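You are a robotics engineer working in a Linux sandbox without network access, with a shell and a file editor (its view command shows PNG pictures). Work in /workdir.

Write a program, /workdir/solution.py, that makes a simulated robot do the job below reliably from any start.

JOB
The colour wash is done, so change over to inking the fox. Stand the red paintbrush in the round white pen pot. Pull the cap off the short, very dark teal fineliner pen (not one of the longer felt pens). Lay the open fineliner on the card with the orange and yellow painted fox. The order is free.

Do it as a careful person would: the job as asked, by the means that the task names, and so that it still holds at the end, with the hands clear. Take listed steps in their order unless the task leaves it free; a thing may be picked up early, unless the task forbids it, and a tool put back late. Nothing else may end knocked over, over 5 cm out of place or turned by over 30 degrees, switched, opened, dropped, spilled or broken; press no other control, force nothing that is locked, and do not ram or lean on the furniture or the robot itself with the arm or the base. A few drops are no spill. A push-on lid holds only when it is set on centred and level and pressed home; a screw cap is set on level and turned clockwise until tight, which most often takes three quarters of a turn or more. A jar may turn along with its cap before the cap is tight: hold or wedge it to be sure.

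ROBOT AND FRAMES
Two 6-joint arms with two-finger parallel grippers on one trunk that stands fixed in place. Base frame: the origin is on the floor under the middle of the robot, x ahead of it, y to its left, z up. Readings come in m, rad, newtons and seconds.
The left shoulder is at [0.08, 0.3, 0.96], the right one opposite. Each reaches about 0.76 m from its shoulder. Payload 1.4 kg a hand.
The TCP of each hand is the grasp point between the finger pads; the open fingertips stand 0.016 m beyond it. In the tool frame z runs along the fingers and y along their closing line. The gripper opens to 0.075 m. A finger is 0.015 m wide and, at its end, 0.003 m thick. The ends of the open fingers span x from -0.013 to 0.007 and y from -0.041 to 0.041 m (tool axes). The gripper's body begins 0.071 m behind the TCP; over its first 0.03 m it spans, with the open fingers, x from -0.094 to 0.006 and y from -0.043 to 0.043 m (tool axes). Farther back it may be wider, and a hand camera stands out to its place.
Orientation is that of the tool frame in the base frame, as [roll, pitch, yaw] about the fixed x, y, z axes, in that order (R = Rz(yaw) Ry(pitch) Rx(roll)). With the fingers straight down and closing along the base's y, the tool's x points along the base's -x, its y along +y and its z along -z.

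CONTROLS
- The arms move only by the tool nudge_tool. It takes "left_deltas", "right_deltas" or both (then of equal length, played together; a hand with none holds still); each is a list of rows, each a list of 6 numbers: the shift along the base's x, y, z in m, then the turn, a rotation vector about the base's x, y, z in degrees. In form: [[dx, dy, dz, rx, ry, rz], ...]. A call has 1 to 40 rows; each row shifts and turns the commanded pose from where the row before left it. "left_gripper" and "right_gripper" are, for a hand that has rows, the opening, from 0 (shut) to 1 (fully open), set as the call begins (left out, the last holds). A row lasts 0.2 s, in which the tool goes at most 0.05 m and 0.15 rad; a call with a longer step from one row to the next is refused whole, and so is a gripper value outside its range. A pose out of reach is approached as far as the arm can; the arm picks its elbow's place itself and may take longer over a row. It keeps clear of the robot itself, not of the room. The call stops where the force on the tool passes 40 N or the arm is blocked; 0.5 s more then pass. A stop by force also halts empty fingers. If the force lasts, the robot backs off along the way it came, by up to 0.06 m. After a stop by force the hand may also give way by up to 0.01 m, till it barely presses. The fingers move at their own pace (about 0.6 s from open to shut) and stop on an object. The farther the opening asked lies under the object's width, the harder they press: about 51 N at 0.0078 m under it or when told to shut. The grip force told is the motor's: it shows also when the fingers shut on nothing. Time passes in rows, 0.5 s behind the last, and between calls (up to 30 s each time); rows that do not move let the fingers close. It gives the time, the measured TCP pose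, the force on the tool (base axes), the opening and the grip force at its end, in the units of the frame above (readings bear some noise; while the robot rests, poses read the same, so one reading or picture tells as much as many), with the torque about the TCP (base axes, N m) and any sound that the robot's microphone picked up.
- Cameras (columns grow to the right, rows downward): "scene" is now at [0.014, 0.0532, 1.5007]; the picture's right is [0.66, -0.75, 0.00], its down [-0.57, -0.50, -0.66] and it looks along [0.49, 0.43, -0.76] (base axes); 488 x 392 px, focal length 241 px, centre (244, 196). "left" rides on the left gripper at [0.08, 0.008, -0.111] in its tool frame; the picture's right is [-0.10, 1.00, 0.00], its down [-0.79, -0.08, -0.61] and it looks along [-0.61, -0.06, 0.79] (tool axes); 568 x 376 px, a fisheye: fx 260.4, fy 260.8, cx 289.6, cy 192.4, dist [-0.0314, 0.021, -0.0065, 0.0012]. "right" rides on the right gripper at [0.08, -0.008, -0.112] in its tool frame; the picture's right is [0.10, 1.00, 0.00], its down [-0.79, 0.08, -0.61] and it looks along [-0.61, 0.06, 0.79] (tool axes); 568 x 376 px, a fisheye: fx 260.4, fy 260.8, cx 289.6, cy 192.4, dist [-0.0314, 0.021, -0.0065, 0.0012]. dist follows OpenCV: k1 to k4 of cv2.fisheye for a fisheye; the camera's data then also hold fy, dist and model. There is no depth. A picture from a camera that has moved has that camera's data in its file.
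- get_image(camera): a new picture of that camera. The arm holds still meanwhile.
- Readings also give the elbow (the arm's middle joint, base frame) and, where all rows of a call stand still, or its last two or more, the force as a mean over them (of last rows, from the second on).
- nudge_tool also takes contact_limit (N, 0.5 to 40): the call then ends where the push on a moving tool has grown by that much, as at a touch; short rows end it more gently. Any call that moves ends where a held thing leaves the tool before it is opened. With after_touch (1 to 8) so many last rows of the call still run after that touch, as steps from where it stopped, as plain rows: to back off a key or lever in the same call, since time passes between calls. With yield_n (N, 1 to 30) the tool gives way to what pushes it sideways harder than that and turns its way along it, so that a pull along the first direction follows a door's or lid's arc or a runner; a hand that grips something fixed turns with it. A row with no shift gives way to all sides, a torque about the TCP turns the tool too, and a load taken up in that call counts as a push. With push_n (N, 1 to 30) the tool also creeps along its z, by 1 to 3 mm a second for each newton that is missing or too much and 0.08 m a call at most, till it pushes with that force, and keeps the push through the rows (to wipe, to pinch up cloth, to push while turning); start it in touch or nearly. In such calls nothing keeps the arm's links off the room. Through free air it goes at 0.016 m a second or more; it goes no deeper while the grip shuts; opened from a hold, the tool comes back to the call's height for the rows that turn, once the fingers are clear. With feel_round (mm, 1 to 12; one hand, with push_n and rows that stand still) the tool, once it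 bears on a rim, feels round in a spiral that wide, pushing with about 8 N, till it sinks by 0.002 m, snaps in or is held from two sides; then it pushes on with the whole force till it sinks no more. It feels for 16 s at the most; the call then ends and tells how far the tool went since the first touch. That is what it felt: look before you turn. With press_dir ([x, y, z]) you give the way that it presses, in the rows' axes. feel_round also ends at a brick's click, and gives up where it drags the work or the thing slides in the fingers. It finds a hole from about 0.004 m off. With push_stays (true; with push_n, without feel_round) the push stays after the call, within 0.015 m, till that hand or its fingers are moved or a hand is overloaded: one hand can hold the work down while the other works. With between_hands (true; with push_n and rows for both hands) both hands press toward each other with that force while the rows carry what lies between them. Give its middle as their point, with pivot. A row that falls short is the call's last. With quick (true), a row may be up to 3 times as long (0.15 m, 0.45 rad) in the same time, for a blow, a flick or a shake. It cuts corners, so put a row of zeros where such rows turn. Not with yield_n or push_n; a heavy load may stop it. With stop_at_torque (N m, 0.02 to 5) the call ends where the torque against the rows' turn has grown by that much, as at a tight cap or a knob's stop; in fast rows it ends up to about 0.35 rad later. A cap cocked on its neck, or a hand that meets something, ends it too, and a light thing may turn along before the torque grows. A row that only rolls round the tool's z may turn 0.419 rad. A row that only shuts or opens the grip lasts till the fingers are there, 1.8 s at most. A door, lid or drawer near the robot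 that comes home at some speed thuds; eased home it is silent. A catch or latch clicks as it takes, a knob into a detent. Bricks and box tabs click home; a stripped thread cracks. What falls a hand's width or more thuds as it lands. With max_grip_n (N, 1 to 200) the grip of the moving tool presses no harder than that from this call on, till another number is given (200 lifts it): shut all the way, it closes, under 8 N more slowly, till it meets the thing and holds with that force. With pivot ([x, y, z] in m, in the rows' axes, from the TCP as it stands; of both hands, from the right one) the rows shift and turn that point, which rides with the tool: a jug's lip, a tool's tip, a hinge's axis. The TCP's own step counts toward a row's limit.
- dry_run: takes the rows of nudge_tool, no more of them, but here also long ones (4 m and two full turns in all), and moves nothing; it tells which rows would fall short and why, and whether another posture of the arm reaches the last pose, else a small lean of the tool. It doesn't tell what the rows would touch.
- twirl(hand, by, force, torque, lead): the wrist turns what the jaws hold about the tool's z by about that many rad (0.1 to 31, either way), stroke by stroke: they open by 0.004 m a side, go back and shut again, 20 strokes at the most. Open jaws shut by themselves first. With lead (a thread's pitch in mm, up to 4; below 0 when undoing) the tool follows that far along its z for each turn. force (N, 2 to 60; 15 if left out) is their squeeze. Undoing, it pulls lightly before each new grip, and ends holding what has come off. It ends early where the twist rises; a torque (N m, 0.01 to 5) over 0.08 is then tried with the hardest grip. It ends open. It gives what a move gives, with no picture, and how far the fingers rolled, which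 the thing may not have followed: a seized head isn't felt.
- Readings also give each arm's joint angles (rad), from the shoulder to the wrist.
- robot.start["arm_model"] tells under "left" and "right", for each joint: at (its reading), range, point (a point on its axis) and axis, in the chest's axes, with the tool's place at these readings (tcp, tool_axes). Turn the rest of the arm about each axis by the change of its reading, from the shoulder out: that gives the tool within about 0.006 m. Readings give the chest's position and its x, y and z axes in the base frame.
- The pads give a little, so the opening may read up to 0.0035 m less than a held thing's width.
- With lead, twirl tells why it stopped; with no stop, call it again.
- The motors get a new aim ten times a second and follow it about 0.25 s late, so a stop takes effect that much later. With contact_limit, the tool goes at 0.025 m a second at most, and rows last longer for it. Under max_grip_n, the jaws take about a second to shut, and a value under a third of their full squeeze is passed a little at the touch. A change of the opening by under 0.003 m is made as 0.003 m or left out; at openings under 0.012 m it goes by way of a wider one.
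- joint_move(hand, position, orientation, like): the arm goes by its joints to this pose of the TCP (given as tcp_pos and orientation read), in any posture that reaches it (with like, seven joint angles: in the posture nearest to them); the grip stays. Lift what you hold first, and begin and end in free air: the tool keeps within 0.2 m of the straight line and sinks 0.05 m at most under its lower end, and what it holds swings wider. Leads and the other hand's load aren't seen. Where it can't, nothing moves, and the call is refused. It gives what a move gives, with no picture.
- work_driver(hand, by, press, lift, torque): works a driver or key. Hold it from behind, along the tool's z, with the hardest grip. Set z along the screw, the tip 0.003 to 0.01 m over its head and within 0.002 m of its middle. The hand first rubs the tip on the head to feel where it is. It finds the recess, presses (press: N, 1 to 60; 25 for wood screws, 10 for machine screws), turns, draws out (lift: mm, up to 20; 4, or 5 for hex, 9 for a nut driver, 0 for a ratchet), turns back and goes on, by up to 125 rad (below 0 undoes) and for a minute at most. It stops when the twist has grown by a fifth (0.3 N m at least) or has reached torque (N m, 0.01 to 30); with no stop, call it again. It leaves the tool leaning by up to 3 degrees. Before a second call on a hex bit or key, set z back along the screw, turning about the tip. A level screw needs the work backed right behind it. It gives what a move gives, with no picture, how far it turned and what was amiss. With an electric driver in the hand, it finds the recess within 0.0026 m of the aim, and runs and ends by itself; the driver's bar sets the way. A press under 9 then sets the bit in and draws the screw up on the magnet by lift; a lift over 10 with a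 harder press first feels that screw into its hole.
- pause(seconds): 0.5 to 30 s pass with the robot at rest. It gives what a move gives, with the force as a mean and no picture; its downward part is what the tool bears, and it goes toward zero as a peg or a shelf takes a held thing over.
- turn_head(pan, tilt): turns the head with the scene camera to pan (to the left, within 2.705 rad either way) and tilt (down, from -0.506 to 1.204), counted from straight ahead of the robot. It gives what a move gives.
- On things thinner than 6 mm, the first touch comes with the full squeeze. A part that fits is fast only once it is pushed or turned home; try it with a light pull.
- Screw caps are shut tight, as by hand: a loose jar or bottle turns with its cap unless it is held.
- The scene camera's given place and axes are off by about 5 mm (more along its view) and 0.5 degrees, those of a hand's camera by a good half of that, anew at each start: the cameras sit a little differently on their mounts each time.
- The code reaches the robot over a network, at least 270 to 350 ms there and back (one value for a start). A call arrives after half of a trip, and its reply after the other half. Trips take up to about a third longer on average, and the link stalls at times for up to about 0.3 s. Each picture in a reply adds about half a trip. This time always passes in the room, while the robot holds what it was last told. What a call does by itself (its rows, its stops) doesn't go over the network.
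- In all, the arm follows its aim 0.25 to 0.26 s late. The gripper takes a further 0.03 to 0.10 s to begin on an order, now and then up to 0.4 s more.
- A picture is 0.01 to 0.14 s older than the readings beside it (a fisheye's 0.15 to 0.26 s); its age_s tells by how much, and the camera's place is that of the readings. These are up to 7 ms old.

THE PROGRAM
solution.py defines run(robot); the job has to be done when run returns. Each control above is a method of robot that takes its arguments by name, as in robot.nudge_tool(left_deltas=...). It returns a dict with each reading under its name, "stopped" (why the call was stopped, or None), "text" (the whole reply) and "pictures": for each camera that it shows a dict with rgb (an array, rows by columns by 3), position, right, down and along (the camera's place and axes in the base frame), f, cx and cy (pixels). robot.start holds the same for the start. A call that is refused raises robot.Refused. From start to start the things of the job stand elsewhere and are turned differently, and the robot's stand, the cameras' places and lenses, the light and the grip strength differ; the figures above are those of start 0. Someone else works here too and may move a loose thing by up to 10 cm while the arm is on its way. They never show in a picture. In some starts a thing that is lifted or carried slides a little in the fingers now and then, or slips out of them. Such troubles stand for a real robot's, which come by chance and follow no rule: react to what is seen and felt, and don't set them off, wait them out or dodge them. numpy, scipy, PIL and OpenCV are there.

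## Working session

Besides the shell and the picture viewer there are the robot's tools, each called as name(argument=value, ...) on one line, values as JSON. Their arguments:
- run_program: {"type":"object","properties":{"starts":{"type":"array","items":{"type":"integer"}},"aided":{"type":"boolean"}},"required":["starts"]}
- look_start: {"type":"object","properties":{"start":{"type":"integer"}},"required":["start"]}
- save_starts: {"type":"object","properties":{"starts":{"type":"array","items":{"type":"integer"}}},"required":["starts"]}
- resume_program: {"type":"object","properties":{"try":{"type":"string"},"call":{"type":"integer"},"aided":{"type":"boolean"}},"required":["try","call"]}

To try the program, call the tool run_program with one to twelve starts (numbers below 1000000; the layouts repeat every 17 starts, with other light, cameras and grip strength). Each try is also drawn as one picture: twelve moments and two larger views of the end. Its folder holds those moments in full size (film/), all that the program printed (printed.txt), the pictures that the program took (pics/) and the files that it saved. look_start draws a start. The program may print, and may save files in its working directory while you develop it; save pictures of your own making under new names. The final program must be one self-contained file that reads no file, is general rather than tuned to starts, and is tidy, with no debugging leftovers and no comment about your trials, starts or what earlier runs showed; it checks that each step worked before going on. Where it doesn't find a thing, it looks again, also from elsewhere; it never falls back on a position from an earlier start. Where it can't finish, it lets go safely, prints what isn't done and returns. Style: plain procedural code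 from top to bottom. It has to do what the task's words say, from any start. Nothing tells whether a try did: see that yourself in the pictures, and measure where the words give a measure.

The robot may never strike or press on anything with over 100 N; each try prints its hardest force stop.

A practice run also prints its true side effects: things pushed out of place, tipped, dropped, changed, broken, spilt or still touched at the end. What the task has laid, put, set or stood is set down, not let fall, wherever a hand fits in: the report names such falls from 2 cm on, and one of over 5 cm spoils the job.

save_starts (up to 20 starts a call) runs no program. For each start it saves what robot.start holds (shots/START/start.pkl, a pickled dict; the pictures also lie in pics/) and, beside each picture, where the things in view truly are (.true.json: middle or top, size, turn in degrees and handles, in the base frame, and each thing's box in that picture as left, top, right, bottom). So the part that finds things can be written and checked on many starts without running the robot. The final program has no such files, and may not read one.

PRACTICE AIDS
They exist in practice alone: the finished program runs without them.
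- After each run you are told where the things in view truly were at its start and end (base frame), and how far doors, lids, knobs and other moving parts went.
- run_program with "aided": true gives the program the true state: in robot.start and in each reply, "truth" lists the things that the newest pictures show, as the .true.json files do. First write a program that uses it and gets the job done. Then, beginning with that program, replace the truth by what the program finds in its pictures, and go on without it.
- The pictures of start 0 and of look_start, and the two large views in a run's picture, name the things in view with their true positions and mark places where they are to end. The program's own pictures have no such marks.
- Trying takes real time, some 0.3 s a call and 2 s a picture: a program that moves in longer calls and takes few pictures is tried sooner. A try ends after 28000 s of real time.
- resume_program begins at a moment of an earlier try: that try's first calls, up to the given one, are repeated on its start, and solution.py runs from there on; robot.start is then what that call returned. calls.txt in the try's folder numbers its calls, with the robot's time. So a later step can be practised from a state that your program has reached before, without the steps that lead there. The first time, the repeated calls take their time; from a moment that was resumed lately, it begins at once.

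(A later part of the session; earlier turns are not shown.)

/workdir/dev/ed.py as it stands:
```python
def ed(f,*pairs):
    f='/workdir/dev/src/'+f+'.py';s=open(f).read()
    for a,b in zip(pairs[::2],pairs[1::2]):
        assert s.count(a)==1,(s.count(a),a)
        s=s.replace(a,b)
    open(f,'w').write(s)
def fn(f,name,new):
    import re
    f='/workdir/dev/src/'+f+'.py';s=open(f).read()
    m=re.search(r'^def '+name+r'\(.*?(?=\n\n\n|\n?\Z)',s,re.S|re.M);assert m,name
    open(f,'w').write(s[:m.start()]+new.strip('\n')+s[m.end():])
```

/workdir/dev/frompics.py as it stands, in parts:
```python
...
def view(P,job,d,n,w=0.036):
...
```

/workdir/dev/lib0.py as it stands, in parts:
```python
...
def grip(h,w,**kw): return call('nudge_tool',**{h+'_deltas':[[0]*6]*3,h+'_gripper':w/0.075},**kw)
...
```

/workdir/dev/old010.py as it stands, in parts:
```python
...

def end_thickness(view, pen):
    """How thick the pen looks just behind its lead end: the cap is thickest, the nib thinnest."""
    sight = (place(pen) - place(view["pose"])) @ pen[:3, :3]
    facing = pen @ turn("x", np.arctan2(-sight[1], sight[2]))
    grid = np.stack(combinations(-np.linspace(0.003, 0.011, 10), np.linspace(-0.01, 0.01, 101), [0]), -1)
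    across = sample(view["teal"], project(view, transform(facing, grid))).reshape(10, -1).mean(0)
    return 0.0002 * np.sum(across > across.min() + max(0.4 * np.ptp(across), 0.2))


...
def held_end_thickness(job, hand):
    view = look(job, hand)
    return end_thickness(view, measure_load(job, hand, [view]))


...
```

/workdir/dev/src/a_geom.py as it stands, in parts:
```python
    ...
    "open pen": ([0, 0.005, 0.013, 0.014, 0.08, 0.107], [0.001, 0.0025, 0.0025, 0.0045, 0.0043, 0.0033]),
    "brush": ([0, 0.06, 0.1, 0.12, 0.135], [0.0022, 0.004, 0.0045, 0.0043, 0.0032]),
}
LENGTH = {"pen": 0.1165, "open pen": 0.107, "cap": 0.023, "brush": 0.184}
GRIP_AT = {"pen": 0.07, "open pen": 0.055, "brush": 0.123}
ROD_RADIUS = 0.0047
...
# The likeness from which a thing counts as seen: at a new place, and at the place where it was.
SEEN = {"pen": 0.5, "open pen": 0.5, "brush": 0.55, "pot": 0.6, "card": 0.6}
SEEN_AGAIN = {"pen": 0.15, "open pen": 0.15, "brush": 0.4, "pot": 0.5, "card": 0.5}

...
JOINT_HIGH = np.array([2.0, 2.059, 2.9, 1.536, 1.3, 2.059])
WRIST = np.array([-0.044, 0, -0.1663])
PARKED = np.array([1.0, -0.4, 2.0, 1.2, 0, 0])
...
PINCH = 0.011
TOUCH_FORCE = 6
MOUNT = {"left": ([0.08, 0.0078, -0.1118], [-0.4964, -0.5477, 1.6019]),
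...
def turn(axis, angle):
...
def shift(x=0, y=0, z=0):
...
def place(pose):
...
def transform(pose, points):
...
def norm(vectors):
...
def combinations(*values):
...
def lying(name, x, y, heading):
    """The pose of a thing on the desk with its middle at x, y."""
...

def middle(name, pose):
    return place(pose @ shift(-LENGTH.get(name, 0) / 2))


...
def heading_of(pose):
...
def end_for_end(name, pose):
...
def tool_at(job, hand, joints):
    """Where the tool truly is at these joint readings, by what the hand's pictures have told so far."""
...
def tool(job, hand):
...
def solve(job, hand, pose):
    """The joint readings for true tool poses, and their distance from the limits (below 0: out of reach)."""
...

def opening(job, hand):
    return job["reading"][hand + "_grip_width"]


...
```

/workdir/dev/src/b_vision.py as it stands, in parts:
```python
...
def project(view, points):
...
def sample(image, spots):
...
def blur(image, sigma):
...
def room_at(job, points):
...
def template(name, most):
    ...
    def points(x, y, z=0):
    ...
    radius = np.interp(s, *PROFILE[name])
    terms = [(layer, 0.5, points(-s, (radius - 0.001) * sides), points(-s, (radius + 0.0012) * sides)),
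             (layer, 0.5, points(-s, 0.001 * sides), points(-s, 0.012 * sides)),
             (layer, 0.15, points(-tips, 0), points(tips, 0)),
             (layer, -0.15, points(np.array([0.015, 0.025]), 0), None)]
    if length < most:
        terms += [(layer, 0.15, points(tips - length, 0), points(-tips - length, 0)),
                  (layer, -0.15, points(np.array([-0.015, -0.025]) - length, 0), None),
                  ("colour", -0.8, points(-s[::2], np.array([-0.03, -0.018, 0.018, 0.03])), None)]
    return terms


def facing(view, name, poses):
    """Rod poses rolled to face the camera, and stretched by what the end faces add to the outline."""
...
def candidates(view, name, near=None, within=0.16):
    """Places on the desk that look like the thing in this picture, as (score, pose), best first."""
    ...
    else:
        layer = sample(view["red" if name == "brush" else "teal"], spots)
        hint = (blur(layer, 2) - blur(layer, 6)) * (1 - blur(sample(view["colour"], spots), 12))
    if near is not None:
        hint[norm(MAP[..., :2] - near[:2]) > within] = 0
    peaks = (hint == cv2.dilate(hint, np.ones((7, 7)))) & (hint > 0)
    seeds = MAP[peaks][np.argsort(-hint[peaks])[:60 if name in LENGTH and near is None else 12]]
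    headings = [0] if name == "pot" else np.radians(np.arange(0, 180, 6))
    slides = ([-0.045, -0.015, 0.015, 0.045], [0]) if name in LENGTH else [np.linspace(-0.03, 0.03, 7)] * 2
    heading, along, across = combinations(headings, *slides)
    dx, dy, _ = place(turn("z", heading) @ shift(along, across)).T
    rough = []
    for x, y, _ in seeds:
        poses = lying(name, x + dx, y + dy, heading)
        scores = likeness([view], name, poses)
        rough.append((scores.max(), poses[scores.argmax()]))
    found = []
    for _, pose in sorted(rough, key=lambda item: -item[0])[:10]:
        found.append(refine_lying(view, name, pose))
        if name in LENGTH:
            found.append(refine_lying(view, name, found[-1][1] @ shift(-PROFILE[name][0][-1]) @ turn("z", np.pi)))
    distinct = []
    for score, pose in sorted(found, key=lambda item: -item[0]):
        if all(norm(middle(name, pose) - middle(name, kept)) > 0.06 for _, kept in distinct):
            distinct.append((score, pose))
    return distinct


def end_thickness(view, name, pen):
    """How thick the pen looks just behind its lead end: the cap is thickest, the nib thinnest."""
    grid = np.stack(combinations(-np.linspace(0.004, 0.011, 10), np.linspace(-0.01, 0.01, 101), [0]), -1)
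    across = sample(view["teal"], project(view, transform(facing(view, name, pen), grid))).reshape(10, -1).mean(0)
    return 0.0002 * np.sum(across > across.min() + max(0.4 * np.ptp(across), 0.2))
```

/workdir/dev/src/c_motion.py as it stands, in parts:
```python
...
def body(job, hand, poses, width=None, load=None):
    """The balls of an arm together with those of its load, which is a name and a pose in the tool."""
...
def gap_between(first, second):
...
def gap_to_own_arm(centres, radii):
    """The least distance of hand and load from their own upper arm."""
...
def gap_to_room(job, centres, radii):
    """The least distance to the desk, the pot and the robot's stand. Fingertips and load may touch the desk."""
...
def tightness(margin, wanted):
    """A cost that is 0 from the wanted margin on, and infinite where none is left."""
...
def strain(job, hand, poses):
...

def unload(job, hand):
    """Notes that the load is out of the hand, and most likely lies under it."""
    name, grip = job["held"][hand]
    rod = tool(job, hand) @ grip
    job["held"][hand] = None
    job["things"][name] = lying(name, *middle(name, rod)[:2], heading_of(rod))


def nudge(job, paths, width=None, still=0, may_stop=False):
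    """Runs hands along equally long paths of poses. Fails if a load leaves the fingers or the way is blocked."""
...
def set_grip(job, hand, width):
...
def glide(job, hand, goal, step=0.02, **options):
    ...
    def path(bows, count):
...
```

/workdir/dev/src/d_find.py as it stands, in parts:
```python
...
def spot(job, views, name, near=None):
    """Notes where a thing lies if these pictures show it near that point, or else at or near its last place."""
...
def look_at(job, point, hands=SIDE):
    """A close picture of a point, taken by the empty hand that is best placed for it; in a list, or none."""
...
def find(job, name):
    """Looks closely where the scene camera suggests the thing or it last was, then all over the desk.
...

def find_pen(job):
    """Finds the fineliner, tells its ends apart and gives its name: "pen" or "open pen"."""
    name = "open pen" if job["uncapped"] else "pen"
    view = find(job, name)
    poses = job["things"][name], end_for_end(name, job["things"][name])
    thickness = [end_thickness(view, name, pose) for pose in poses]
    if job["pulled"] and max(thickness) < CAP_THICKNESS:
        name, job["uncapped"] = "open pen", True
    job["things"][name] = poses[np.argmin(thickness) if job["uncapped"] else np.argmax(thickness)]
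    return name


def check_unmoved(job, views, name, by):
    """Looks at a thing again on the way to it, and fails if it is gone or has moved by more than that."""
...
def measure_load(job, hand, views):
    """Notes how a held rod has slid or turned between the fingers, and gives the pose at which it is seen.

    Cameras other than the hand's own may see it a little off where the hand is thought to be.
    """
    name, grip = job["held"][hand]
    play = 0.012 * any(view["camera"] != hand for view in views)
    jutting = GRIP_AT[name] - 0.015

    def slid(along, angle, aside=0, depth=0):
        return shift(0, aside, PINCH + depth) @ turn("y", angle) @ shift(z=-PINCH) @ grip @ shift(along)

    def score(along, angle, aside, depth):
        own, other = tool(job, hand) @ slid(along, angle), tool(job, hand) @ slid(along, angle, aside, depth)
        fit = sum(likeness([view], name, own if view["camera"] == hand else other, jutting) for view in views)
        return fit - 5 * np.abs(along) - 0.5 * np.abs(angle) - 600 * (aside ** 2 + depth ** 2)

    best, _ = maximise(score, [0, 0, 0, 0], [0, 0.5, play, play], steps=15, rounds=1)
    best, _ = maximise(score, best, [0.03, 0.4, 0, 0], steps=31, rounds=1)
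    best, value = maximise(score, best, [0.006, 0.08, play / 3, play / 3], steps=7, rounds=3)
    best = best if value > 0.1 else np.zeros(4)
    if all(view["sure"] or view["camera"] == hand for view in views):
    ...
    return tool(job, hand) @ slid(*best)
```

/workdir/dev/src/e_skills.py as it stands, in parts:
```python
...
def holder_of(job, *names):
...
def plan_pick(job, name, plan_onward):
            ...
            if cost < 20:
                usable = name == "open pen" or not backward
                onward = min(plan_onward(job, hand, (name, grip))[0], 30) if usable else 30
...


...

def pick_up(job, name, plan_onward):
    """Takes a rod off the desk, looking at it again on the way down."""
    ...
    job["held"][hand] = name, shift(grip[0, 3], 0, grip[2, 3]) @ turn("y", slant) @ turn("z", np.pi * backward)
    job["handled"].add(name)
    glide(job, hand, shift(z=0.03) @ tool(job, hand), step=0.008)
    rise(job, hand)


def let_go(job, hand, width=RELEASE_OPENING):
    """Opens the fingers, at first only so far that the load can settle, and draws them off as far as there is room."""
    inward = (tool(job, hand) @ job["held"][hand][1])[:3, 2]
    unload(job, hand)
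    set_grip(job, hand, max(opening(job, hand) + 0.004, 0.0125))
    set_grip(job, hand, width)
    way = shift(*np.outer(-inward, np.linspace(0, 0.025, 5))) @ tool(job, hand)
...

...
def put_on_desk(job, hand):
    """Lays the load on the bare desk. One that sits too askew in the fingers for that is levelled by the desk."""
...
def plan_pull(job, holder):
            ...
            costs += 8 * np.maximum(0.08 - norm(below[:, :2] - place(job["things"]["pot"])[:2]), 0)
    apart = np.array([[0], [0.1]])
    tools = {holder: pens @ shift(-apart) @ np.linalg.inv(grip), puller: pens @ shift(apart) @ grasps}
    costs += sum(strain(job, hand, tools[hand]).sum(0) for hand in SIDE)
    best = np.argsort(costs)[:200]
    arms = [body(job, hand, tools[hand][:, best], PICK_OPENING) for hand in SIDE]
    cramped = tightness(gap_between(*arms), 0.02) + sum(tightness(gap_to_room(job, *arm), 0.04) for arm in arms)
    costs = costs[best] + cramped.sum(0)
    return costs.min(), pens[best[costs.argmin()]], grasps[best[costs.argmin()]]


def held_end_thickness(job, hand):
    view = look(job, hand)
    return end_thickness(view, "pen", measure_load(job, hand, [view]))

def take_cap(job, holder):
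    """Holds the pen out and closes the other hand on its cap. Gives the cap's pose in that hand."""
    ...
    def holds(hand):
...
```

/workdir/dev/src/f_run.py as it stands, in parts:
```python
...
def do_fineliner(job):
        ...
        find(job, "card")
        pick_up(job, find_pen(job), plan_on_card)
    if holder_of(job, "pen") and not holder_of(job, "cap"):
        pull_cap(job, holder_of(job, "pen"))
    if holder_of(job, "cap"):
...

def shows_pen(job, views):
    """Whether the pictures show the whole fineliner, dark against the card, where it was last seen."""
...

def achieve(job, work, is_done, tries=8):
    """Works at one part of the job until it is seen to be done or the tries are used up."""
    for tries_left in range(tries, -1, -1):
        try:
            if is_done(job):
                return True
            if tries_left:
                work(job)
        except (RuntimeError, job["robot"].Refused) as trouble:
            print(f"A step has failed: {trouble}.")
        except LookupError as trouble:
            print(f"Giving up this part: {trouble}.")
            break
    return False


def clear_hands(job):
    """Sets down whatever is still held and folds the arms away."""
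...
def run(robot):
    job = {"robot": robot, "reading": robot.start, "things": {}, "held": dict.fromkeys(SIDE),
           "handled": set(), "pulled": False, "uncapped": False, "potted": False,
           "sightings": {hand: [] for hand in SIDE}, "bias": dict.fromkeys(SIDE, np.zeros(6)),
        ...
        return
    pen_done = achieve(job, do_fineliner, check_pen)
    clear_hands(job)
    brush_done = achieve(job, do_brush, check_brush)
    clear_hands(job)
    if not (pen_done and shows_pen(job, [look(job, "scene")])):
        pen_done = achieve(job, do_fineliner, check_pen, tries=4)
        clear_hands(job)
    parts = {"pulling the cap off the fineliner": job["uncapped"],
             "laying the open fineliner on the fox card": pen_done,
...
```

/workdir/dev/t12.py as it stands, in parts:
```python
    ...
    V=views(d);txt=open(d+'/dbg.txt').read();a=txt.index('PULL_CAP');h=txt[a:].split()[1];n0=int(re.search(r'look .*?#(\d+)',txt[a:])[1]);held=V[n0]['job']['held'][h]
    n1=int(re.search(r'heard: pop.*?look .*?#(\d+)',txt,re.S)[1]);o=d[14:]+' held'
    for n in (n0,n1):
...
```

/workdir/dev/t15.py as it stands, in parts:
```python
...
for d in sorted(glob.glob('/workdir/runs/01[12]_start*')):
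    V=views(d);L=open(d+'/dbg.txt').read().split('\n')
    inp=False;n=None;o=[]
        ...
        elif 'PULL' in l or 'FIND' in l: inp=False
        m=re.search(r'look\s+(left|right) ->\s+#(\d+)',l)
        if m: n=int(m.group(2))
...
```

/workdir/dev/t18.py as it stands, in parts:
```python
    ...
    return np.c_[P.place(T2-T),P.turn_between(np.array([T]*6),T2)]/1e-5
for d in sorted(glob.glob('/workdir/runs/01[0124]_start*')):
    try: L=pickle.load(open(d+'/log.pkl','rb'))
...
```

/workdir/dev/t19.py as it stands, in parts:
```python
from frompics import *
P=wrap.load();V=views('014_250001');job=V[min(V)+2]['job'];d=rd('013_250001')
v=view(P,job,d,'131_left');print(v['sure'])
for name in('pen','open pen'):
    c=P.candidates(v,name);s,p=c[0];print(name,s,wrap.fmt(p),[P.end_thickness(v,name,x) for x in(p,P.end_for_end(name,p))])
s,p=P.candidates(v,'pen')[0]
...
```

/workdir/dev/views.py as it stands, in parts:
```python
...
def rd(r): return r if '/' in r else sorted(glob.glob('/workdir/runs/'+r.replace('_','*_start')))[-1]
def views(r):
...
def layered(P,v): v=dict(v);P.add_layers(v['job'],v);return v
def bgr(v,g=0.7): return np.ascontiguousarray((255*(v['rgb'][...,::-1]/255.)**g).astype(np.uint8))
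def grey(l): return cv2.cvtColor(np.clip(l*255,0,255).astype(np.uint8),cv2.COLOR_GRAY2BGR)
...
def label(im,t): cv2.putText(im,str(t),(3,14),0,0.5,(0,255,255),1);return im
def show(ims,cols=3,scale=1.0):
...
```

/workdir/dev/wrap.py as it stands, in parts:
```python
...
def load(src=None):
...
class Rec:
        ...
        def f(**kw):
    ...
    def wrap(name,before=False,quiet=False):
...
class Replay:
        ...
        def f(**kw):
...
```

```bash
cd /workdir/dev; cat > mkthick.py <<'EOF'
import sys,re,glob
from frompics import *
P=wrap.load();D=[]
def small(v): return {k:v[k] for k in v if k in('teal','free','colour','pose','f','fy','cx','cy','dist','model','rgb','camera')}
for d in sorted(glob.glob('/workdir/runs/01[0124]_start*')):
    V=views(d);L=open(d+'/dbg.txt').read().split('\n');n=None;done=set();opened=False
    for l in L:
        if 'heard: pop' in l: opened=True
        m=re.search(r'look\s+(left|right) ->\s+#(\d+)',l)
        if m: n=int(m.group(2))
        if ('end_thickness' in l or re.search(r'spot.*open pen.*True',l)) and n not in done:
            done.add(n);v=layered(P,V[n]);job=v['job'];h=v['camera'];tag=d.split('/')[-1].replace('start','')+f'#{n}'
            if job['held'][h]: D.append((tag,'held open' if opened else 'held cap',small(v),P.measure_load(job,h,[v])))
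            else:
                c=P.candidates(v,'pen',P.place(P.tool(job,h)),0.2)
                if c[0][0]>0.4: D.append((tag,'desk open' if opened else 'desk cap',small(v),c[0][1]))
V=views('014_250001');d=rd('013_250001');job=V[30]['job']
for n,k in(('033_left','held cap'),('069_left','held cap'),('073_left','held open'),('075_left','held open'),('103_left','held open'),('106_left','held open'),('112_left','held open')):
    v=view(P,job,d,n,0.0086);D.append(('013#'+n,k,small(v),P.measure_load(job,'left',[v])))
for n in('131_left','134_left','167_left'):
    v=view(P,job,d,n);D.append(('013#'+n,'desk open',small(v),P.candidates(v,'pen',P.place(P.tool(job,'left')),0.2)[0][1]))
pickle.dump(D,open('thick.pkl','wb'));print(len(D))
EOF
python3 mkthick.py; cat > t20.py <<'EOF'
from views import *
P=wrap.load();D=pickle.load(open('thick.pkl','rb'))
def patch(view,name,pen):
    grid=np.stack(P.combinations(np.linspace(-0.025,0.02,91),np.linspace(-0.01,0.01,101),[0]),-1)
    return P.blur(P.sample(view["teal"],P.project(view,P.transform(P.facing(view,name,pen),grid))).reshape(91,-1),1)
def new(view,name,pen):
    teal=patch(view,name,pen)
    widths=0.0002*(teal>max(0.4*np.percentile(teal,95),0.2)).sum(1)
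    end=max(np.argmax(np.r_[widths,0]<0.002),16)
    return np.median(widths[end-16:end-4])
ims=[]
for kind in('held cap','held open','desk cap','desk open'):
    print(kind)
    for f in(P.end_thickness,new):
        o=[]
        for tag,k,v,p in D:
            if k!=kind: continue
            if f is new:
                for q in([p] if 'held' in k else [p,P.end_for_end('pen',p)]): ims.append(np.pad(cv2.resize(grey(patch(v,'pen',q)[::-1]),(40,90)),((2,2),(2,2),(0,0)),constant_values=60*('held cap','held open','desk cap','desk open').index(k)+40))
            o.append('/'.join(f'{x*1000:.1f}' for x in sorted([f(v,'pen',q) for q in([p] if 'held' in k else [p,P.end_for_end('pen',p)])])))
        print('  ',*o)
show(ims,30,1.0)
EOF
python3 t20.py
```

```text
138
held cap
   9.6 11.2 12.0 12.4 12.4 11.6 11.4 12.4 11.8 9.8 12.0 11.2 11.2 11.6 12.4 11.4 10.2 12.0 12.2 11.8 11.4 11.8 9.2 9.0 12.2 12.0 11.6 11.4 11.8 12.0 12.2 9.8
   9.0 10.8 11.8 12.0 12.4 11.4 11.1 11.8 11.6 8.9 11.8 9.1 10.8 11.3 12.3 9.0 9.2 11.8 12.0 11.6 11.3 9.6 9.2 8.6 11.8 11.8 11.3 11.1 11.8 12.0 12.2 8.4
held open
   5.8 8.8 5.4 5.4 6.0 9.0 5.4 4.2 4.6 5.8 10.4 6.0 4.8 4.8 5.0 6.0 5.2 5.6 6.6 5.2 5.0 0.0 5.6 8.6 7.6 5.4 5.8 9.8 9.8 7.4 7.2 7.4
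   1.2 10.8 5.4 4.9 5.7 7.1 5.3 4.1 4.4 3.4 8.9 5.4 4.8 4.6 4.8 5.7 5.0 5.3 5.9 5.2 4.9 0.0 5.4 7.5 7.4 5.4 5.2 8.8 8.3 3.9 3.9 3.9
desk cap
   9.0/11.8 8.0/11.4 8.0/11.6 8.8/12.4 9.2/12.6 9.2/11.8 8.0/11.6 7.4/12.4 7.8/11.6 8.8/12.0 8.2/12.4 8.6/11.8 8.2/11.6 8.2/12.0 8.2/11.8 8.2/12.0 8.0/12.0 8.2/11.6 8.2/12.2 8.2/11.8 8.2/12.2 9.2/12.4 8.4/11.6 8.2/12.0 9.4/12.6 9.2/12.2 9.0/12.2 8.6/11.8 10.0/13.0 8.4/11.6 10.4/11.6 9.6/9.8 9.2/13.2 8.2/11.8 8.6/12.4 8.2/11.8 8.4/12.2 8.0/12.2 7.6/11.6 8.6/10.8
   8.4/12.3 7.4/11.0 7.5/11.1 8.4/12.0 8.9/12.6 8.6/11.6 7.6/11.1 4.8/11.9 7.5/10.8 8.8/12.1 7.4/11.6 7.7/11.0 7.6/10.6 7.6/11.5 7.4/11.1 7.1/11.5 7.0/11.3 7.4/10.8 7.6/11.2 7.7/11.2 7.2/11.5 8.8/12.6 7.6/10.9 7.4/11.3 8.9/12.4 8.8/12.2 8.8/11.8 8.2/11.5 9.4/12.8 7.6/11.5 9.6/11.1 9.0/9.6 8.6/12.5 7.6/11.4 7.9/12.2 7.9/11.1 7.9/11.1 7.2/11.5 6.4/11.0 8.0/10.3
desk open
   17.4/18.0 0.0/6.4 0.0/7.6 0.0/8.4 5.0/7.2 0.0/7.8 0.0/3.6 0.0/7.8 0.0/5.2 0.0/7.2 0.0/7.0 0.0/7.6 0.0/4.4 0.0/5.2 0.0/6.6 2.2/7.4 0.0/7.8 0.0/6.6 0.0/6.6 0.0/5.2 0.0/6.2 0.0/7.0 0.0/9.4 0.0/5.2 0.0/7.2 0.0/6.8 0.0/8.8 0.0/5.2 0.0/4.4 0.0/6.6 0.0/7.8 0.0/7.2 0.0/6.0 0.0/6.0
   11.0/15.2 4.0/4.8 3.5/6.4 5.4/7.9 3.7/6.9 4.0/7.6 4.6/6.4 4.7/7.2 4.0/5.1 3.3/7.7 3.6/7.4 5.0/7.3 4.3/4.9 4.8/5.4 5.4/8.6 5.1/6.5 5.8/6.8 4.4/7.9 5.6/8.7 5.0/7.4 5.4/8.5 6.1/6.4 0.0/7.5 4.2/5.8 5.3/6.1 5.5/6.4 0.0/6.2 0.0/2.3 4.3/6.9 1.0/6.4 5.1/7.7 6.3/9.0 5.7/8.4 3.6/10.5
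```

View /workdir/tmp/a.png

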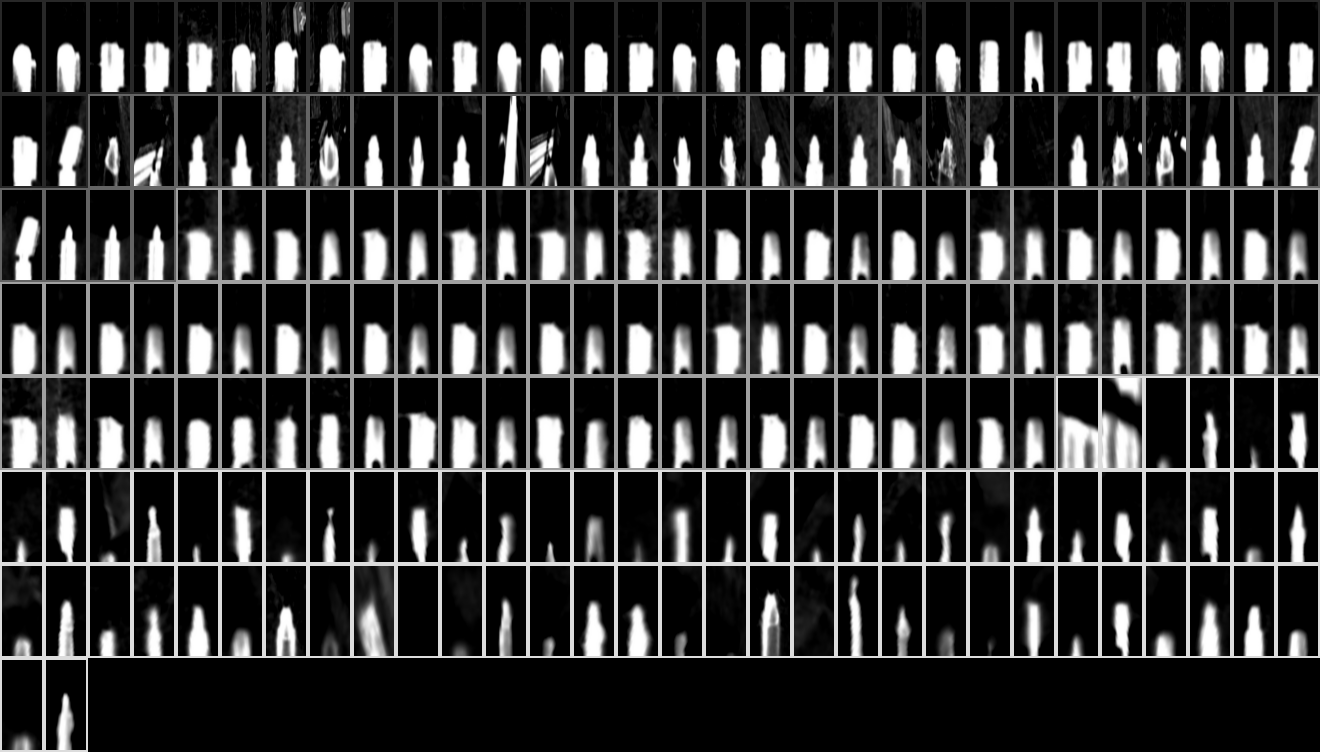

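```bash
cd /workdir/dev; nproc; cat > t21.py <<'EOF'
import sys,re,glob
from views import *
from multiprocessing import Pool
cv2.setNumThreads(1)
P=wrap.load()
def one(d):
    V=views(d);out=[]
    card=[v['job']['things']['card'] for v in V.values() if 'card' in v['job']['things']][0]
    if card[0,0]<0: card=card@P.turn('z',np.pi)
    for n,v in list(V.items()):
        if v['camera']=='scene' or any(v['job']['held'].values()) or not v['sure']: continue
        v=layered(P,v)
        for name in sys.argv[2:]:
            for s,p in P.candidates(v,name):
                m=P.transform(np.linalg.inv(card),P.middle(name,p)[None])[0]
                if s>0.3 and m[0]>-0.2 and P.norm(m)>0.06: out.append((round(float(s),2),name,d.split('/')[-1],n,np.round(m[:2],2),round(float(P.norm(P.middle(name,p)-P.place(v['pose']))),2)))
    return out
with Pool(4) as p: R=sum(p.map(one,sorted(glob.glob('/workdir/runs/'+sys.argv[1]+'_start*'))),[])
for name in sys.argv[2:]:
    for r in sorted([r for r in R if r[1]==name],key=lambda r:-r[0])[:14]: print(*r)
EOF
OMP_NUM_THREADS=1 timeout 550 python3 t21.py '01[14]' pen 'open pen' brush
```

```text
2
0.55 pen 011_start63 20 [0.22 0.15] 0.62
0.55 pen 011_start69 19 [0.21 0.15] 0.63
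0.53 pen 011_start63 18 [0.21 0.14] 0.61
0.5 pen 011_start69 21 [0.23 0.15] 0.65
0.44 pen 014_start250001 128 [0.16 0.16] 0.59
0.43 pen 011_start68 18 [0.19 0.14] 0.59
0.39 pen 011_start64 77 [-0.16 -0.17] 0.4
0.39 pen 011_start65 18 [0.19 0.14] 0.6
0.36 pen 011_start15 12 [0.15 0.15] 0.51
0.36 pen 011_start66 83 [0.23 0.23] 0.43
0.36 pen 011_start69 15 [0.29 0.22] 0.74
0.35 pen 011_start65 80 [0.22 0.22] 0.41
0.34 pen 011_start15 82 [0.22 0.22] 0.42
0.34 pen 011_start64 20 [0.22 0.14] 0.63
0.57 open pen 011_start63 20 [0.2  0.15] 0.6
0.55 open pen 011_start63 18 [0.2  0.14] 0.6
0.55 open pen 011_start69 19 [0.18 0.14] 0.6
0.53 open pen 011_start69 21 [0.19 0.14] 0.61
0.45 open pen 011_start65 18 [0.18 0.13] 0.59
0.44 open pen 014_start250001 128 [0.15 0.15] 0.58
0.43 open pen 011_start15 12 [0.15 0.15] 0.5
0.42 open pen 011_start64 20 [0.2  0.13] 0.61
0.42 open pen 011_start69 15 [0.27 0.22] 0.72
0.4 open pen 014_start250001 12 [0.15 0.15] 0.54
0.39 open pen 011_start64 18 [0.19 0.13] 0.6
0.39 open pen 011_start64 77 [-0.17 -0.17] 0.4
0.39 open pen 011_start66 12 [0.15 0.15] 0.52
0.39 open pen 011_start68 18 [0.17 0.14] 0.57
0.67 brush 011_start64 116 [-0.14  0.01] 0.4
0.64 brush 011_start63 121 [-0.15 -0.06] 0.4
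0.63 brush 011_start69 19 [-0.01  0.2 ] 0.42
0.62 brush 011_start65 15 [-0.01  0.19] 0.45
0.62 brush 011_start65 80 [-0.02  0.15] 0.26
0.61 brush 011_start65 18 [-0.03  0.24] 0.41
0.6 brush 011_start64 12 [-0.01  0.19] 0.47
0.59 brush 011_start66 83 [-0.02  0.15] 0.26
0.58 brush 011_start69 21 [-0.01  0.2 ] 0.42
0.57 brush 011_start64 18 [-0.01  0.19] 0.41
0.56 brush 011_start63 12 [-0.01  0.19] 0.46
0.56 brush 011_start63 18 [-0.01  0.19] 0.41
0.56 brush 011_start67 82 [-0.01  0.15] 0.27
0.56 brush 011_start69 21 [-0.07  0.17] 0.35
```

```bash
cd /workdir/runs; for n in brush pen 'open pen'; do echo "== $n find"; grep -hE "spot +\(view:(left|right)\) $n \[" 009*/dbg.txt 01[0124]*/dbg.txt | grep True | sed 's/.*scores \[\([^]]*\)\].*/\1/' | sort -n | tr '\n' ' '; echo; echo "== again"; grep -hE "spot +\(view:(left|right)\) $n ->" 009*/dbg.txt 01[0124]*/dbg.txt | grep True | sed 's/.*scores \[\([^]]*\)\].*/\1/' | sort -n | head -30| tr '\n' ' '; echo; done
```

```text
== brush find
0.8 0.83 0.83 0.85 0.85 0.86 0.86 0.92 0.92 0.98 1.0 1.01 1.01 1.02 1.02 1.03 1.04 1.05 1.05 1.05 1.05 1.05 1.06 1.06 1.06 1.07 1.07 1.07 1.07 1.08 1.08 1.08 1.08 1.08 1.08 1.08 1.08 1.09 1.09 1.09 1.1 1.1 1.1 1.1 1.1 1.1 1.1 1.1 1.11 1.11 1.11 1.11 1.11 1.11 1.11 1.12 1.13 1.14 
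== again
0.81 0.86 0.87 0.87 0.87 0.87 0.88 0.88 0.88 0.89 0.89 0.92 0.94 0.95 0.95 0.95 0.95 0.95 0.95 0.96 0.96 0.96 0.97 0.98 0.99 1.01 1.01 1.01 1.01 1.01 
== pen find
0.91 0.91 0.92 0.93 0.94 0.95 0.96 0.96 0.97 0.97 0.98 0.98 0.98 0.98 1.0 1.0 1.0 1.0 1.0 1.0 1.0 1.0 1.01 1.01 1.01 1.02 1.02 1.02 1.04 1.05 1.05 1.05 1.05 1.06 1.06 1.06 1.07 1.07 1.07 1.07 1.07 1.08 1.08 1.08 1.09 1.09 1.09 1.1 1.12 1.12 1.15 1.19 
== again
0.41 0.49 0.49 0.49 0.5 0.51 0.51 0.51 0.51 0.52 0.53 0.53 0.54 0.54 0.55 0.59 0.61 0.63 0.65 0.65 0.66 0.66 0.67 0.68 0.68 0.69 0.69 0.69 0.69 0.69 
== open pen find
0.31 0.37 0.38 0.38 0.38 0.39 0.45 0.69 0.7 0.7 0.71 0.71 0.72 0.72 0.73 0.73 0.77 0.78 0.79 0.79 0.81 0.82 0.83 0.83 0.88 0.89 0.9 0.9 0.92 0.94 0.94 0.98 0.99 1.02 1.03 1.03 1.05 1.05 1.17 
== again
0.29 0.3 0.32 0.34 0.35 0.36 0.37 0.37 0.38 0.38 0.39 0.42 0.43 0.51 0.52 0.52 0.52 0.55 0.56 0.58 0.59 0.6 0.61 0.61 0.62 0.63 0.64 0.66 0.67 0.67 
```

```bash
cd /workdir/runs; grep -E -B1 "spot +\(view:(left|right)\) brush \[.*scores \[0\.[89]" 009*/dbg.txt 01[0124]*/dbg.txt | grep -o "^[0-9]*_start[0-9]*\|#[0-9]*\|scores.\{7\}" | tr '\n' ' '; cd ../dev; cat > t22.py <<'EOF'
import re
from views import *
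P=wrap.load();ims=[]
for d in sorted(glob.glob('/workdir/runs/0[01][09124]_start*')):
    if not os.path.exists(d+'/views.pkl'): continue
    L=open(d+'/dbg.txt').read().split('\n')
    for i,l in enumerate(L):
        if re.search(r"spot +\(view:(left|right)\) brush \[.*scores \[0\.8",l):
            n=int(re.search(r'#(\d+)',L[i-1]).group(1));v=views(d)[n];ims.append(label(bgr(v),d[-11:]))
show(ims[:6],3,0.8)
EOF
python3 t22.py
```

```text
009_start1 #199 009_start1 scores [0.92] 009_start1 #213 009_start1 scores [0.92] 009_start5 #80 009_start5 scores [0.98] 010_start15 #72 010_start15 scores [0.83] 010_start15 #130 010_start15 scores [0.8]  010_start15 #135 010_start15 scores [0.85] 010_start15 #140 010_start15 scores [0.86] 010_start15 #145 010_start15 scores [0.85] 010_start15 #152 010_start15 scores [0.83] 010_start15 #157 010_start15 scores [0.86] 
```

View /workdir/tmp/a.png

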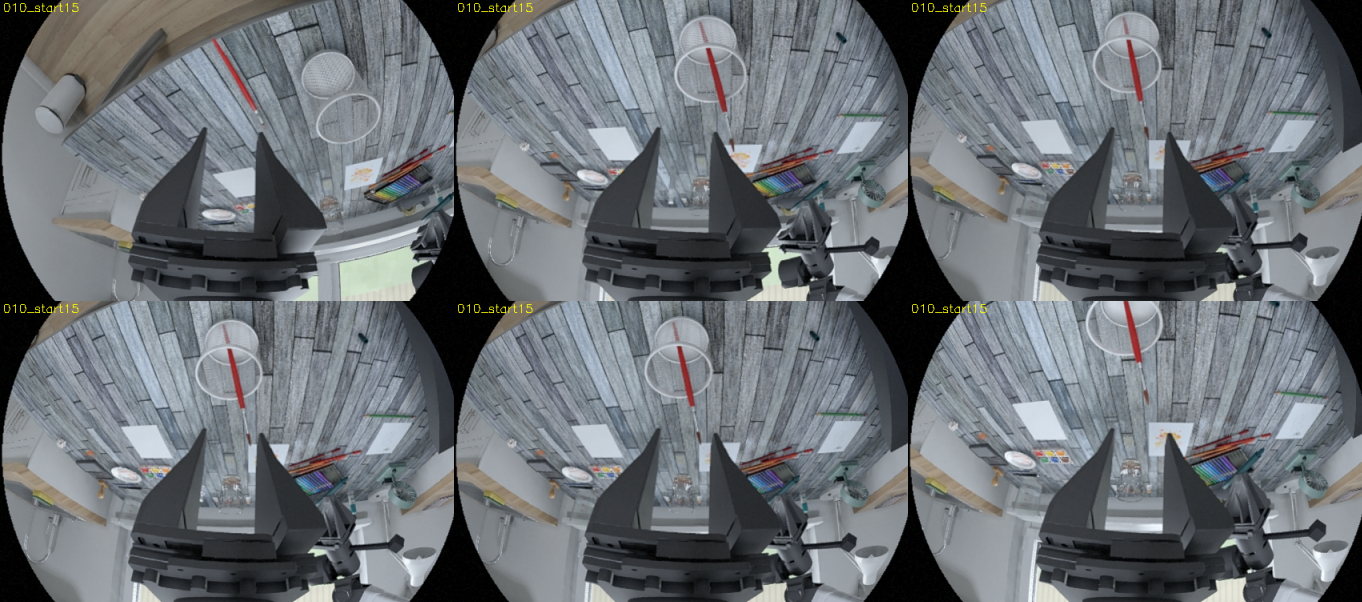

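```bash
cd /workdir/dev; python3 - <<'EOF'
from ed import *
ed('a_geom','''    "brush": ([0, 0.06,''','''    "cap": ([0, 0.023], [0.0055, 0.0055]),
    "brush": ([0, 0.06,''',
'"open pen": 0.055, "brush"','"open pen": 0.055, "cap": 0.011, "brush"',
'"open pen": 0.5, "brush": 0.55','"open pen": 0.5, "cap": 0.6, "brush": 0.68',
'"open pen": 0.15, "brush": 0.4','"open pen": 0.15, "cap": 0.3, "brush": 0.4',
'WRIST = np.array','STIFFNESS = np.array([80, 80, 80, 10, 10, 10])\nWRIST = np.array',
'TOUCH_FORCE = 6','TOUCH_FORCE, PULL_STEP, HARDEST_PULL = 6, 4, 32',
'def opening(job, hand):','''def pulling(job, hand, poses, forces):
    """Where to aim the soft arm so that, held fast at these poses, it pulls with these forces and does not twist."""
    joints = solve(job, hand, poses)[0]
    moved = tool_at(job, hand, joints[..., None, :] + 1e-4 * np.eye(7, 6)) @ shift(z=PINCH)
    levers = place(moved[..., :6, :, :] - moved[..., 6:, :, :]) / 1e-4
    return tool_at(job, hand, joints + (levers * forces[..., None, :]).sum(-1) / STIFFNESS)


def opening(job, hand):''')
ed('b_vision','''np.array([-0.03, -0.018, 0.018, 0.03])), None)]
''','''np.array([-0.03, -0.018, 0.018, 0.03])), None)]
    if name == "cap":
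        terms += [(layer, -2, points(np.array([-0.027, -0.019, 0.019, 0.027]) - length / 2, 0), None)]
''',
'''    slides = ([-0.045, -0.015, 0.015, 0.045], [0]) if name in LENGTH else [np.linspace(-0.03, 0.03, 7)] * 2
''','''    if name in LENGTH:
        slides = np.linspace(-0.36, 0.36, 4) * PROFILE[name][0][-1], [0]
    else:
        slides = [np.linspace(-0.03, 0.03, 7)] * 2
''')
ed('c_motion','''                unload(job, hand)
''','''                unload(job, hand)
                job["fallen"].add(load[0])
''')
fn('d_find','find_pen','''def find_pen(job):
    """Finds the fineliner, tells its ends apart and gives its name: "pen" or "open pen"."""
    if not job["uncapped"]:
        view = find(job, "pen")
        poses = job["things"]["pen"], end_for_end("pen", job["things"]["pen"])
        thickness = [end_thickness(view, pose) for pose in poses]
        job["things"]["pen"] = job["things"]["open pen"] = poses[np.argmax(thickness)]
        job["uncapped"] = job["pulled"] and max(thickness) < CAP_THICKNESS and min(thickness) < NIB_THICKNESS
        if not job["uncapped"]:
            return "pen"
    find(job, "open pen")
    return "open pen"
''')
ed('b_vision','def end_thickness(view, name, pen):','def end_thickness(view, pen):','facing(view, name, pen), grid','facing(view, "pen", pen), grid')
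ed('d_find','jutting = GRIP_AT[name] - 0.015','jutting = GRIP_AT[name] - 0.015 if grip[0, 0] > 0 else np.inf')
ed('e_skills','end_thickness(view, "pen", measure','end_thickness(view, measure',
'''    job["handled"].add(name)
''','''    job["handled"].add(name)
    job["fallen"].discard(name)
''',
'''    apart = np.array([[0], [0.1]])
    tools = {holder: pens @ shift(-apart) @ np.linalg.inv(grip), puller: pens @ shift(apart) @ grasps}
    costs += sum(strain(job, hand, tools[hand]).sum(0) for hand in SIDE)
    best = np.argsort(costs)[:200]
    arms = [body(job, hand, tools[hand][:, best], PICK_OPENING) for hand in SIDE]
    cramped = tightness(gap_between(*arms), 0.02) + sum(tightness(gap_to_room(job, *arm), 0.04) for arm in arms)
    costs = costs[best] + cramped.sum(0)
    return costs.min(), pens[best[costs.argmin()]], grasps[best[costs.argmin()]]
''','''    tools = {holder: pens @ np.linalg.inv(grip), puller: pens @ grasps}
    costs += sum(strain(job, hand, tools[hand]) for hand in SIDE)
    best = np.argsort(costs)[:400]
    costs, arms = costs[best], []
    for hand, way in ((holder, -1), (puller, 1)):
        apart = pulling(job, hand, tools[hand][best], 0.75 * HARDEST_PULL * way * pens[best, :3, 0])
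        arms.append(body(job, hand, np.array([tools[hand][best], apart]), PICK_OPENING))
        gaps = np.minimum(gap_to_room(job, *arms[-1]), gap_to_own_arm(*arms[-1]))
        costs += strain(job, hand, apart) + tightness(gaps, 0.04).sum(0)
    costs += tightness(gap_between(*arms), 0.02).sum(0)
    return costs.min(), pens[best[costs.argmin()]], grasps[best[costs.argmin()]]
''')
fn('e_skills','pull_cap','''def draw_apart(job, holder, axis):
    """Pulls harder and harder along the axis until the hands part, easing off in between in case of a jam.

    Tells whether they have parted, and whether the cap was heard to pop.
    """
    puller, start = OTHER[holder], {hand: tool(job, hand) for hand in SIDE}
    levels, popped = list(range(0, HARDEST_PULL + 1, PULL_STEP)) * 2 + [0], False
    for before, level in zip(levels, levels[1:]):
        forces = np.outer(np.linspace(before, level, abs(level - before) + 1), axis)
        nudge(job, {holder: pulling(job, holder, start[holder], -forces),
                    puller: pulling(job, puller, start[puller], forces)}, still=1, may_stop=True)
        popped |= "pop" in job["reading"]["text"]
        apart = place(tool(job, puller) - start[puller] - tool(job, holder) + start[holder]) @ axis
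        if apart > 0.045 or job["reading"]["stopped"]:
            break
    return apart > 0.03, popped


def pull_cap(job, holder):
    """Pulls the cap off with the other hand, and sorts out what each hand then holds."""
    puller, cap_grip = OTHER[holder], take_cap(job, holder)
    pen_grip, job["held"][holder], job["pulled"] = job["held"][holder][1], None, True
    try:
        parted, popped = draw_apart(job, holder, (tool(job, holder) @ pen_grip)[:3, 0])
    finally:
        job["held"][holder] = "pen", pen_grip
    has_pen, has_cap = [opening(job, hand) > EMPTY_OPENING for hand in (holder, puller)]
    job["uncapped"] = parted and (popped or (has_pen and held_end_thickness(job, holder) < NIB_THICKNESS))
    if job["uncapped"]:
        job["held"][holder] = "open pen", pen_grip @ shift(LENGTH["open pen"] - LENGTH["pen"])
    if not has_pen:
        unload(job, holder)
    if parted and has_cap:
        job["held"][puller] = "cap" if job["uncapped"] or has_pen else "pen", cap_grip
    else:
        set_grip(job, puller, PICK_OPENING)
        glide(job, puller, tool(job, puller) @ shift(z=-0.06), may_stop=True)
    if not has_pen:
        raise RuntimeError("the pen was drawn out of the holding hand")
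    if not job["uncapped"]:
        raise RuntimeError("the cap did not come off")
''')
EOF
grep -n "pull_cap" -B3 -A12 src/f_run.py | head -40
```

```text
8-        find(job, "card")
9-        pick_up(job, find_pen(job), plan_on_card)
10-    if holder_of(job, "pen") and not holder_of(job, "cap"):
11:        pull_cap(job, holder_of(job, "pen"))
12-    if holder_of(job, "cap"):
13-        put_on_desk(job, holder_of(job, "cap"))
14-    hand = holder_of(job, "open pen")
15-    if hand is None:
16-        return
17-    park_both(job)
18-    spot(job, [look(job, "scene")], "card")
19-    cost, rod = plan_on_card(job, hand, job["held"][hand])
20-    if cost > 30:
21-        put_on_desk(job, hand)
22-        raise RuntimeError("the card is out of reach with this grip")
23-    lay_down(job, hand, rod, onto="card")
```

```bash
cd /workdir/dev; python3 - <<'EOF'
from ed import *
ed('c_motion','''                job["fallen"].add(load[0])
''','')
ed('c_motion','''def unload(job, hand):
    """Notes that the load is out of the hand, and most likely lies under it."""
    name, grip = job["held"][hand]
    rod = tool(job, hand) @ grip
    job["held"][hand] = None
    job["things"][name] = lying(name, *middle(name, rod)[:2], heading_of(rod))
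''','''def unload(job, hand):
    """Notes that the load is out of the hand, and most likely lies under it."""
    name, grip = job["held"][hand]
    job["held"][hand], job["things"][name] = None, lying_under(name, tool(job, hand) @ grip)
''')
ed('a_geom','def middle(name, pose):','''def lying_under(name, pose):
    return lying(name, *middle(name, pose)[:2], heading_of(pose))


def middle(name, pose):''')
ed('e_skills','''    job["fallen"].discard(name)
''','',
'''    inward = (tool(job, hand) @ job["held"][hand][1])[:3, 2]
    unload(job, hand)
''','''    name, grip = job["held"][hand]
    inward = (tool(job, hand) @ grip)[:3, 2]
    job["set down"].add(name)
    unload(job, hand)
''','job["handled"]','job["lifted"]')
fn('e_skills','pull_cap','''def pull_cap(job, holder):
    """Pulls the cap off with the other hand, and sorts out what each hand then holds."""
    puller, cap_grip = OTHER[holder], take_cap(job, holder)
    pen_grip, job["held"][holder] = job["held"][holder][1], None
    job["things"]["cap"] = lying_under("cap", tool(job, puller) @ cap_grip)
    parted, popped = draw_apart(job, holder, (tool(job, holder) @ pen_grip)[:3, 0])
    has_pen, has_cap = opening(job, holder) > EMPTY_OPENING, parted and opening(job, puller) > EMPTY_OPENING
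    if not has_cap:
        set_grip(job, puller, PICK_OPENING)
        glide(job, puller, tool(job, puller) @ shift(z=-0.06), may_stop=True)
    job["held"][holder] = "pen", pen_grip
    looks_open = has_pen and held_end_thickness(job, holder) < (BARREL_THICKNESS if popped else NIB_THICKNESS)
    job["uncapped"] = looks_open or (popped and has_cap)
    if job["uncapped"]:
        job["held"][holder] = "open pen", pen_grip @ shift(LENGTH["open pen"] - LENGTH["pen"])
    if has_cap:
        job["held"][puller] = "cap" if job["uncapped"] or has_pen else "pen", cap_grip
    if not has_pen:
        unload(job, holder)
        raise RuntimeError("the pen was drawn out of the holding hand")
    if not job["uncapped"]:
        raise RuntimeError("the cap did not come off")
''')
ed('d_find','job["pulled"] and max','"cap" in job["things"] and max')
ed('f_run','job["handled"]','job["lifted"]','"handled": set(), "pulled": False, ','"lifted": set(), "set down": set(), ',
'def shows_pen(job, views):','''def do_cap(job):
    """Picks up a cap that has fallen on the bare desk, and sets it down out of the way."""
    if not holder_of(job, "cap"):
        point = place(job["things"]["cap"])
        if not spot(job, look_at(job, point), "cap", point):
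            raise LookupError("the fallen cap is nowhere to be seen")
        pick_up(job, "cap")
    put_on_desk(job, holder_of(job, "cap"))


def check_cap(job):
    return "cap" in job["set down"] or not job["uncapped"]


def shows_pen(job, views):''',
'''    brush_done = achieve(job, do_brush, check_brush)
    clear_hands(job)
''','''    achieve(job, do_cap, check_cap, tries=3)
    brush_done = achieve(job, do_brush, check_brush)
''','''check_pen)
    clear_hands(job)
''','''check_pen)
''','''tries=4)
        clear_hands(job)
''','''tries=4)
''')
ed('e_skills','def pick_up(job, name, plan_onward):','def pick_up(job, name, plan_onward=None):',
'usable = name == "open pen" or not backward','usable = plan_onward and (name == "open pen" or not backward)')
s=open('src/f_run.py').read()
import re
m=re.search(r'def clear_hands.*?\n\n\n',s,re.S);c=m.group(0);s=s[:m.start()]+s[m.end():];s=s.replace('def achieve(',c+'def achieve(')
open('src/f_run.py','w').write(s)
fn('f_run','achieve','''def achieve(job, work, is_done, tries=8):
    """Works at one part of the job until it is seen to be done or the tries are used up."""
    done = False
    while not done and tries >= 0:
        tries -= 1
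        try:
            done = is_done(job)
            if not done and tries >= 0:
                work(job)
        except (RuntimeError, job["robot"].Refused) as trouble:
            print(f"A step has failed: {trouble}.")
        except LookupError as trouble:
            print(f"Giving up this part: {trouble}.")
            break
    clear_hands(job)
    return done
''')
EOF
cat > t23.py <<'EOF'
import sys,re,glob
from views import *
from multiprocessing import Pool
cv2.setNumThreads(1)
P=wrap.load()
def one(d):
    V=views(d);out=[]
    for n,v in list(V.items()):
        if v['camera']=='scene' or any(v['job']['held'].values()) or not v['sure'] or v['pose'][2,3]<0.95: continue
        v=layered(P,v);cap=v['job']['things'].get('cap')
        for s,p in P.candidates(v,'cap'):
            true=cap is not None and P.norm(P.place(cap-p))<0.04
            dist=float(P.norm(P.middle('cap',p)-P.place(v['pose'])))
            if s>0.3 or true: out.append((true,round(float(s),2),d.split('/')[-1],n,round(dist,2),round(float(P.room_at(v['job'],P.place(p))[0]),3)))
    return out
with Pool(2) as p: R=sum(p.map(one,sorted(glob.glob('/workdir/runs/01[14]_start*'))),[])
print([(r[1],r[4]) for r in sorted(R,key=lambda r:r[4]) if r[0]])
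for r in sorted([r for r in R if not r[0]],key=lambda r:-r[1])[:14]: print(*r)
EOF
OMP_NUM_THREADS=1 timeout 550 python3 t23.py
```

```text
[(1.31, 0.31), (1.29, 0.32), (1.25, 0.32), (0.94, 0.33), (1.25, 0.33), (1.16, 0.34), (1.26, 0.35), (1.22, 0.35), (1.36, 0.35), (0.73, 0.36), (1.06, 0.36), (0.51, 0.36), (1.4, 0.36), (1.26, 0.36), (1.15, 0.37), (1.36, 0.37), (1.29, 0.37), (1.37, 0.37), (1.45, 0.37), (0.52, 0.38), (0.87, 0.39), (1.06, 0.39), (1.07, 0.4), (0.7, 0.45), (1.0, 0.45), (0.91, 0.53), (0.93, 0.54)]
False 1.23 011_start66 83 0.3 0.0
False 1.2 011_start67 82 0.28 0.0
False 1.19 011_start65 80 0.3 0.0
False 1.18 014_start250001 84 0.27 0.0
False 1.17 011_start15 82 0.31 0.0
False 1.16 011_start15 15 0.26 0.145
False 1.16 011_start64 12 0.26 0.015
False 1.16 011_start67 15 0.27 0.045
False 1.16 014_start250001 15 0.26 0.025
False 1.13 011_start63 12 0.25 0.126
False 1.12 011_start66 15 0.25 0.148
False 1.09 011_start68 74 0.55 0.0
False 1.08 011_start65 15 0.23 0.158
False 1.08 014_start250001 84 0.53 0.0
```

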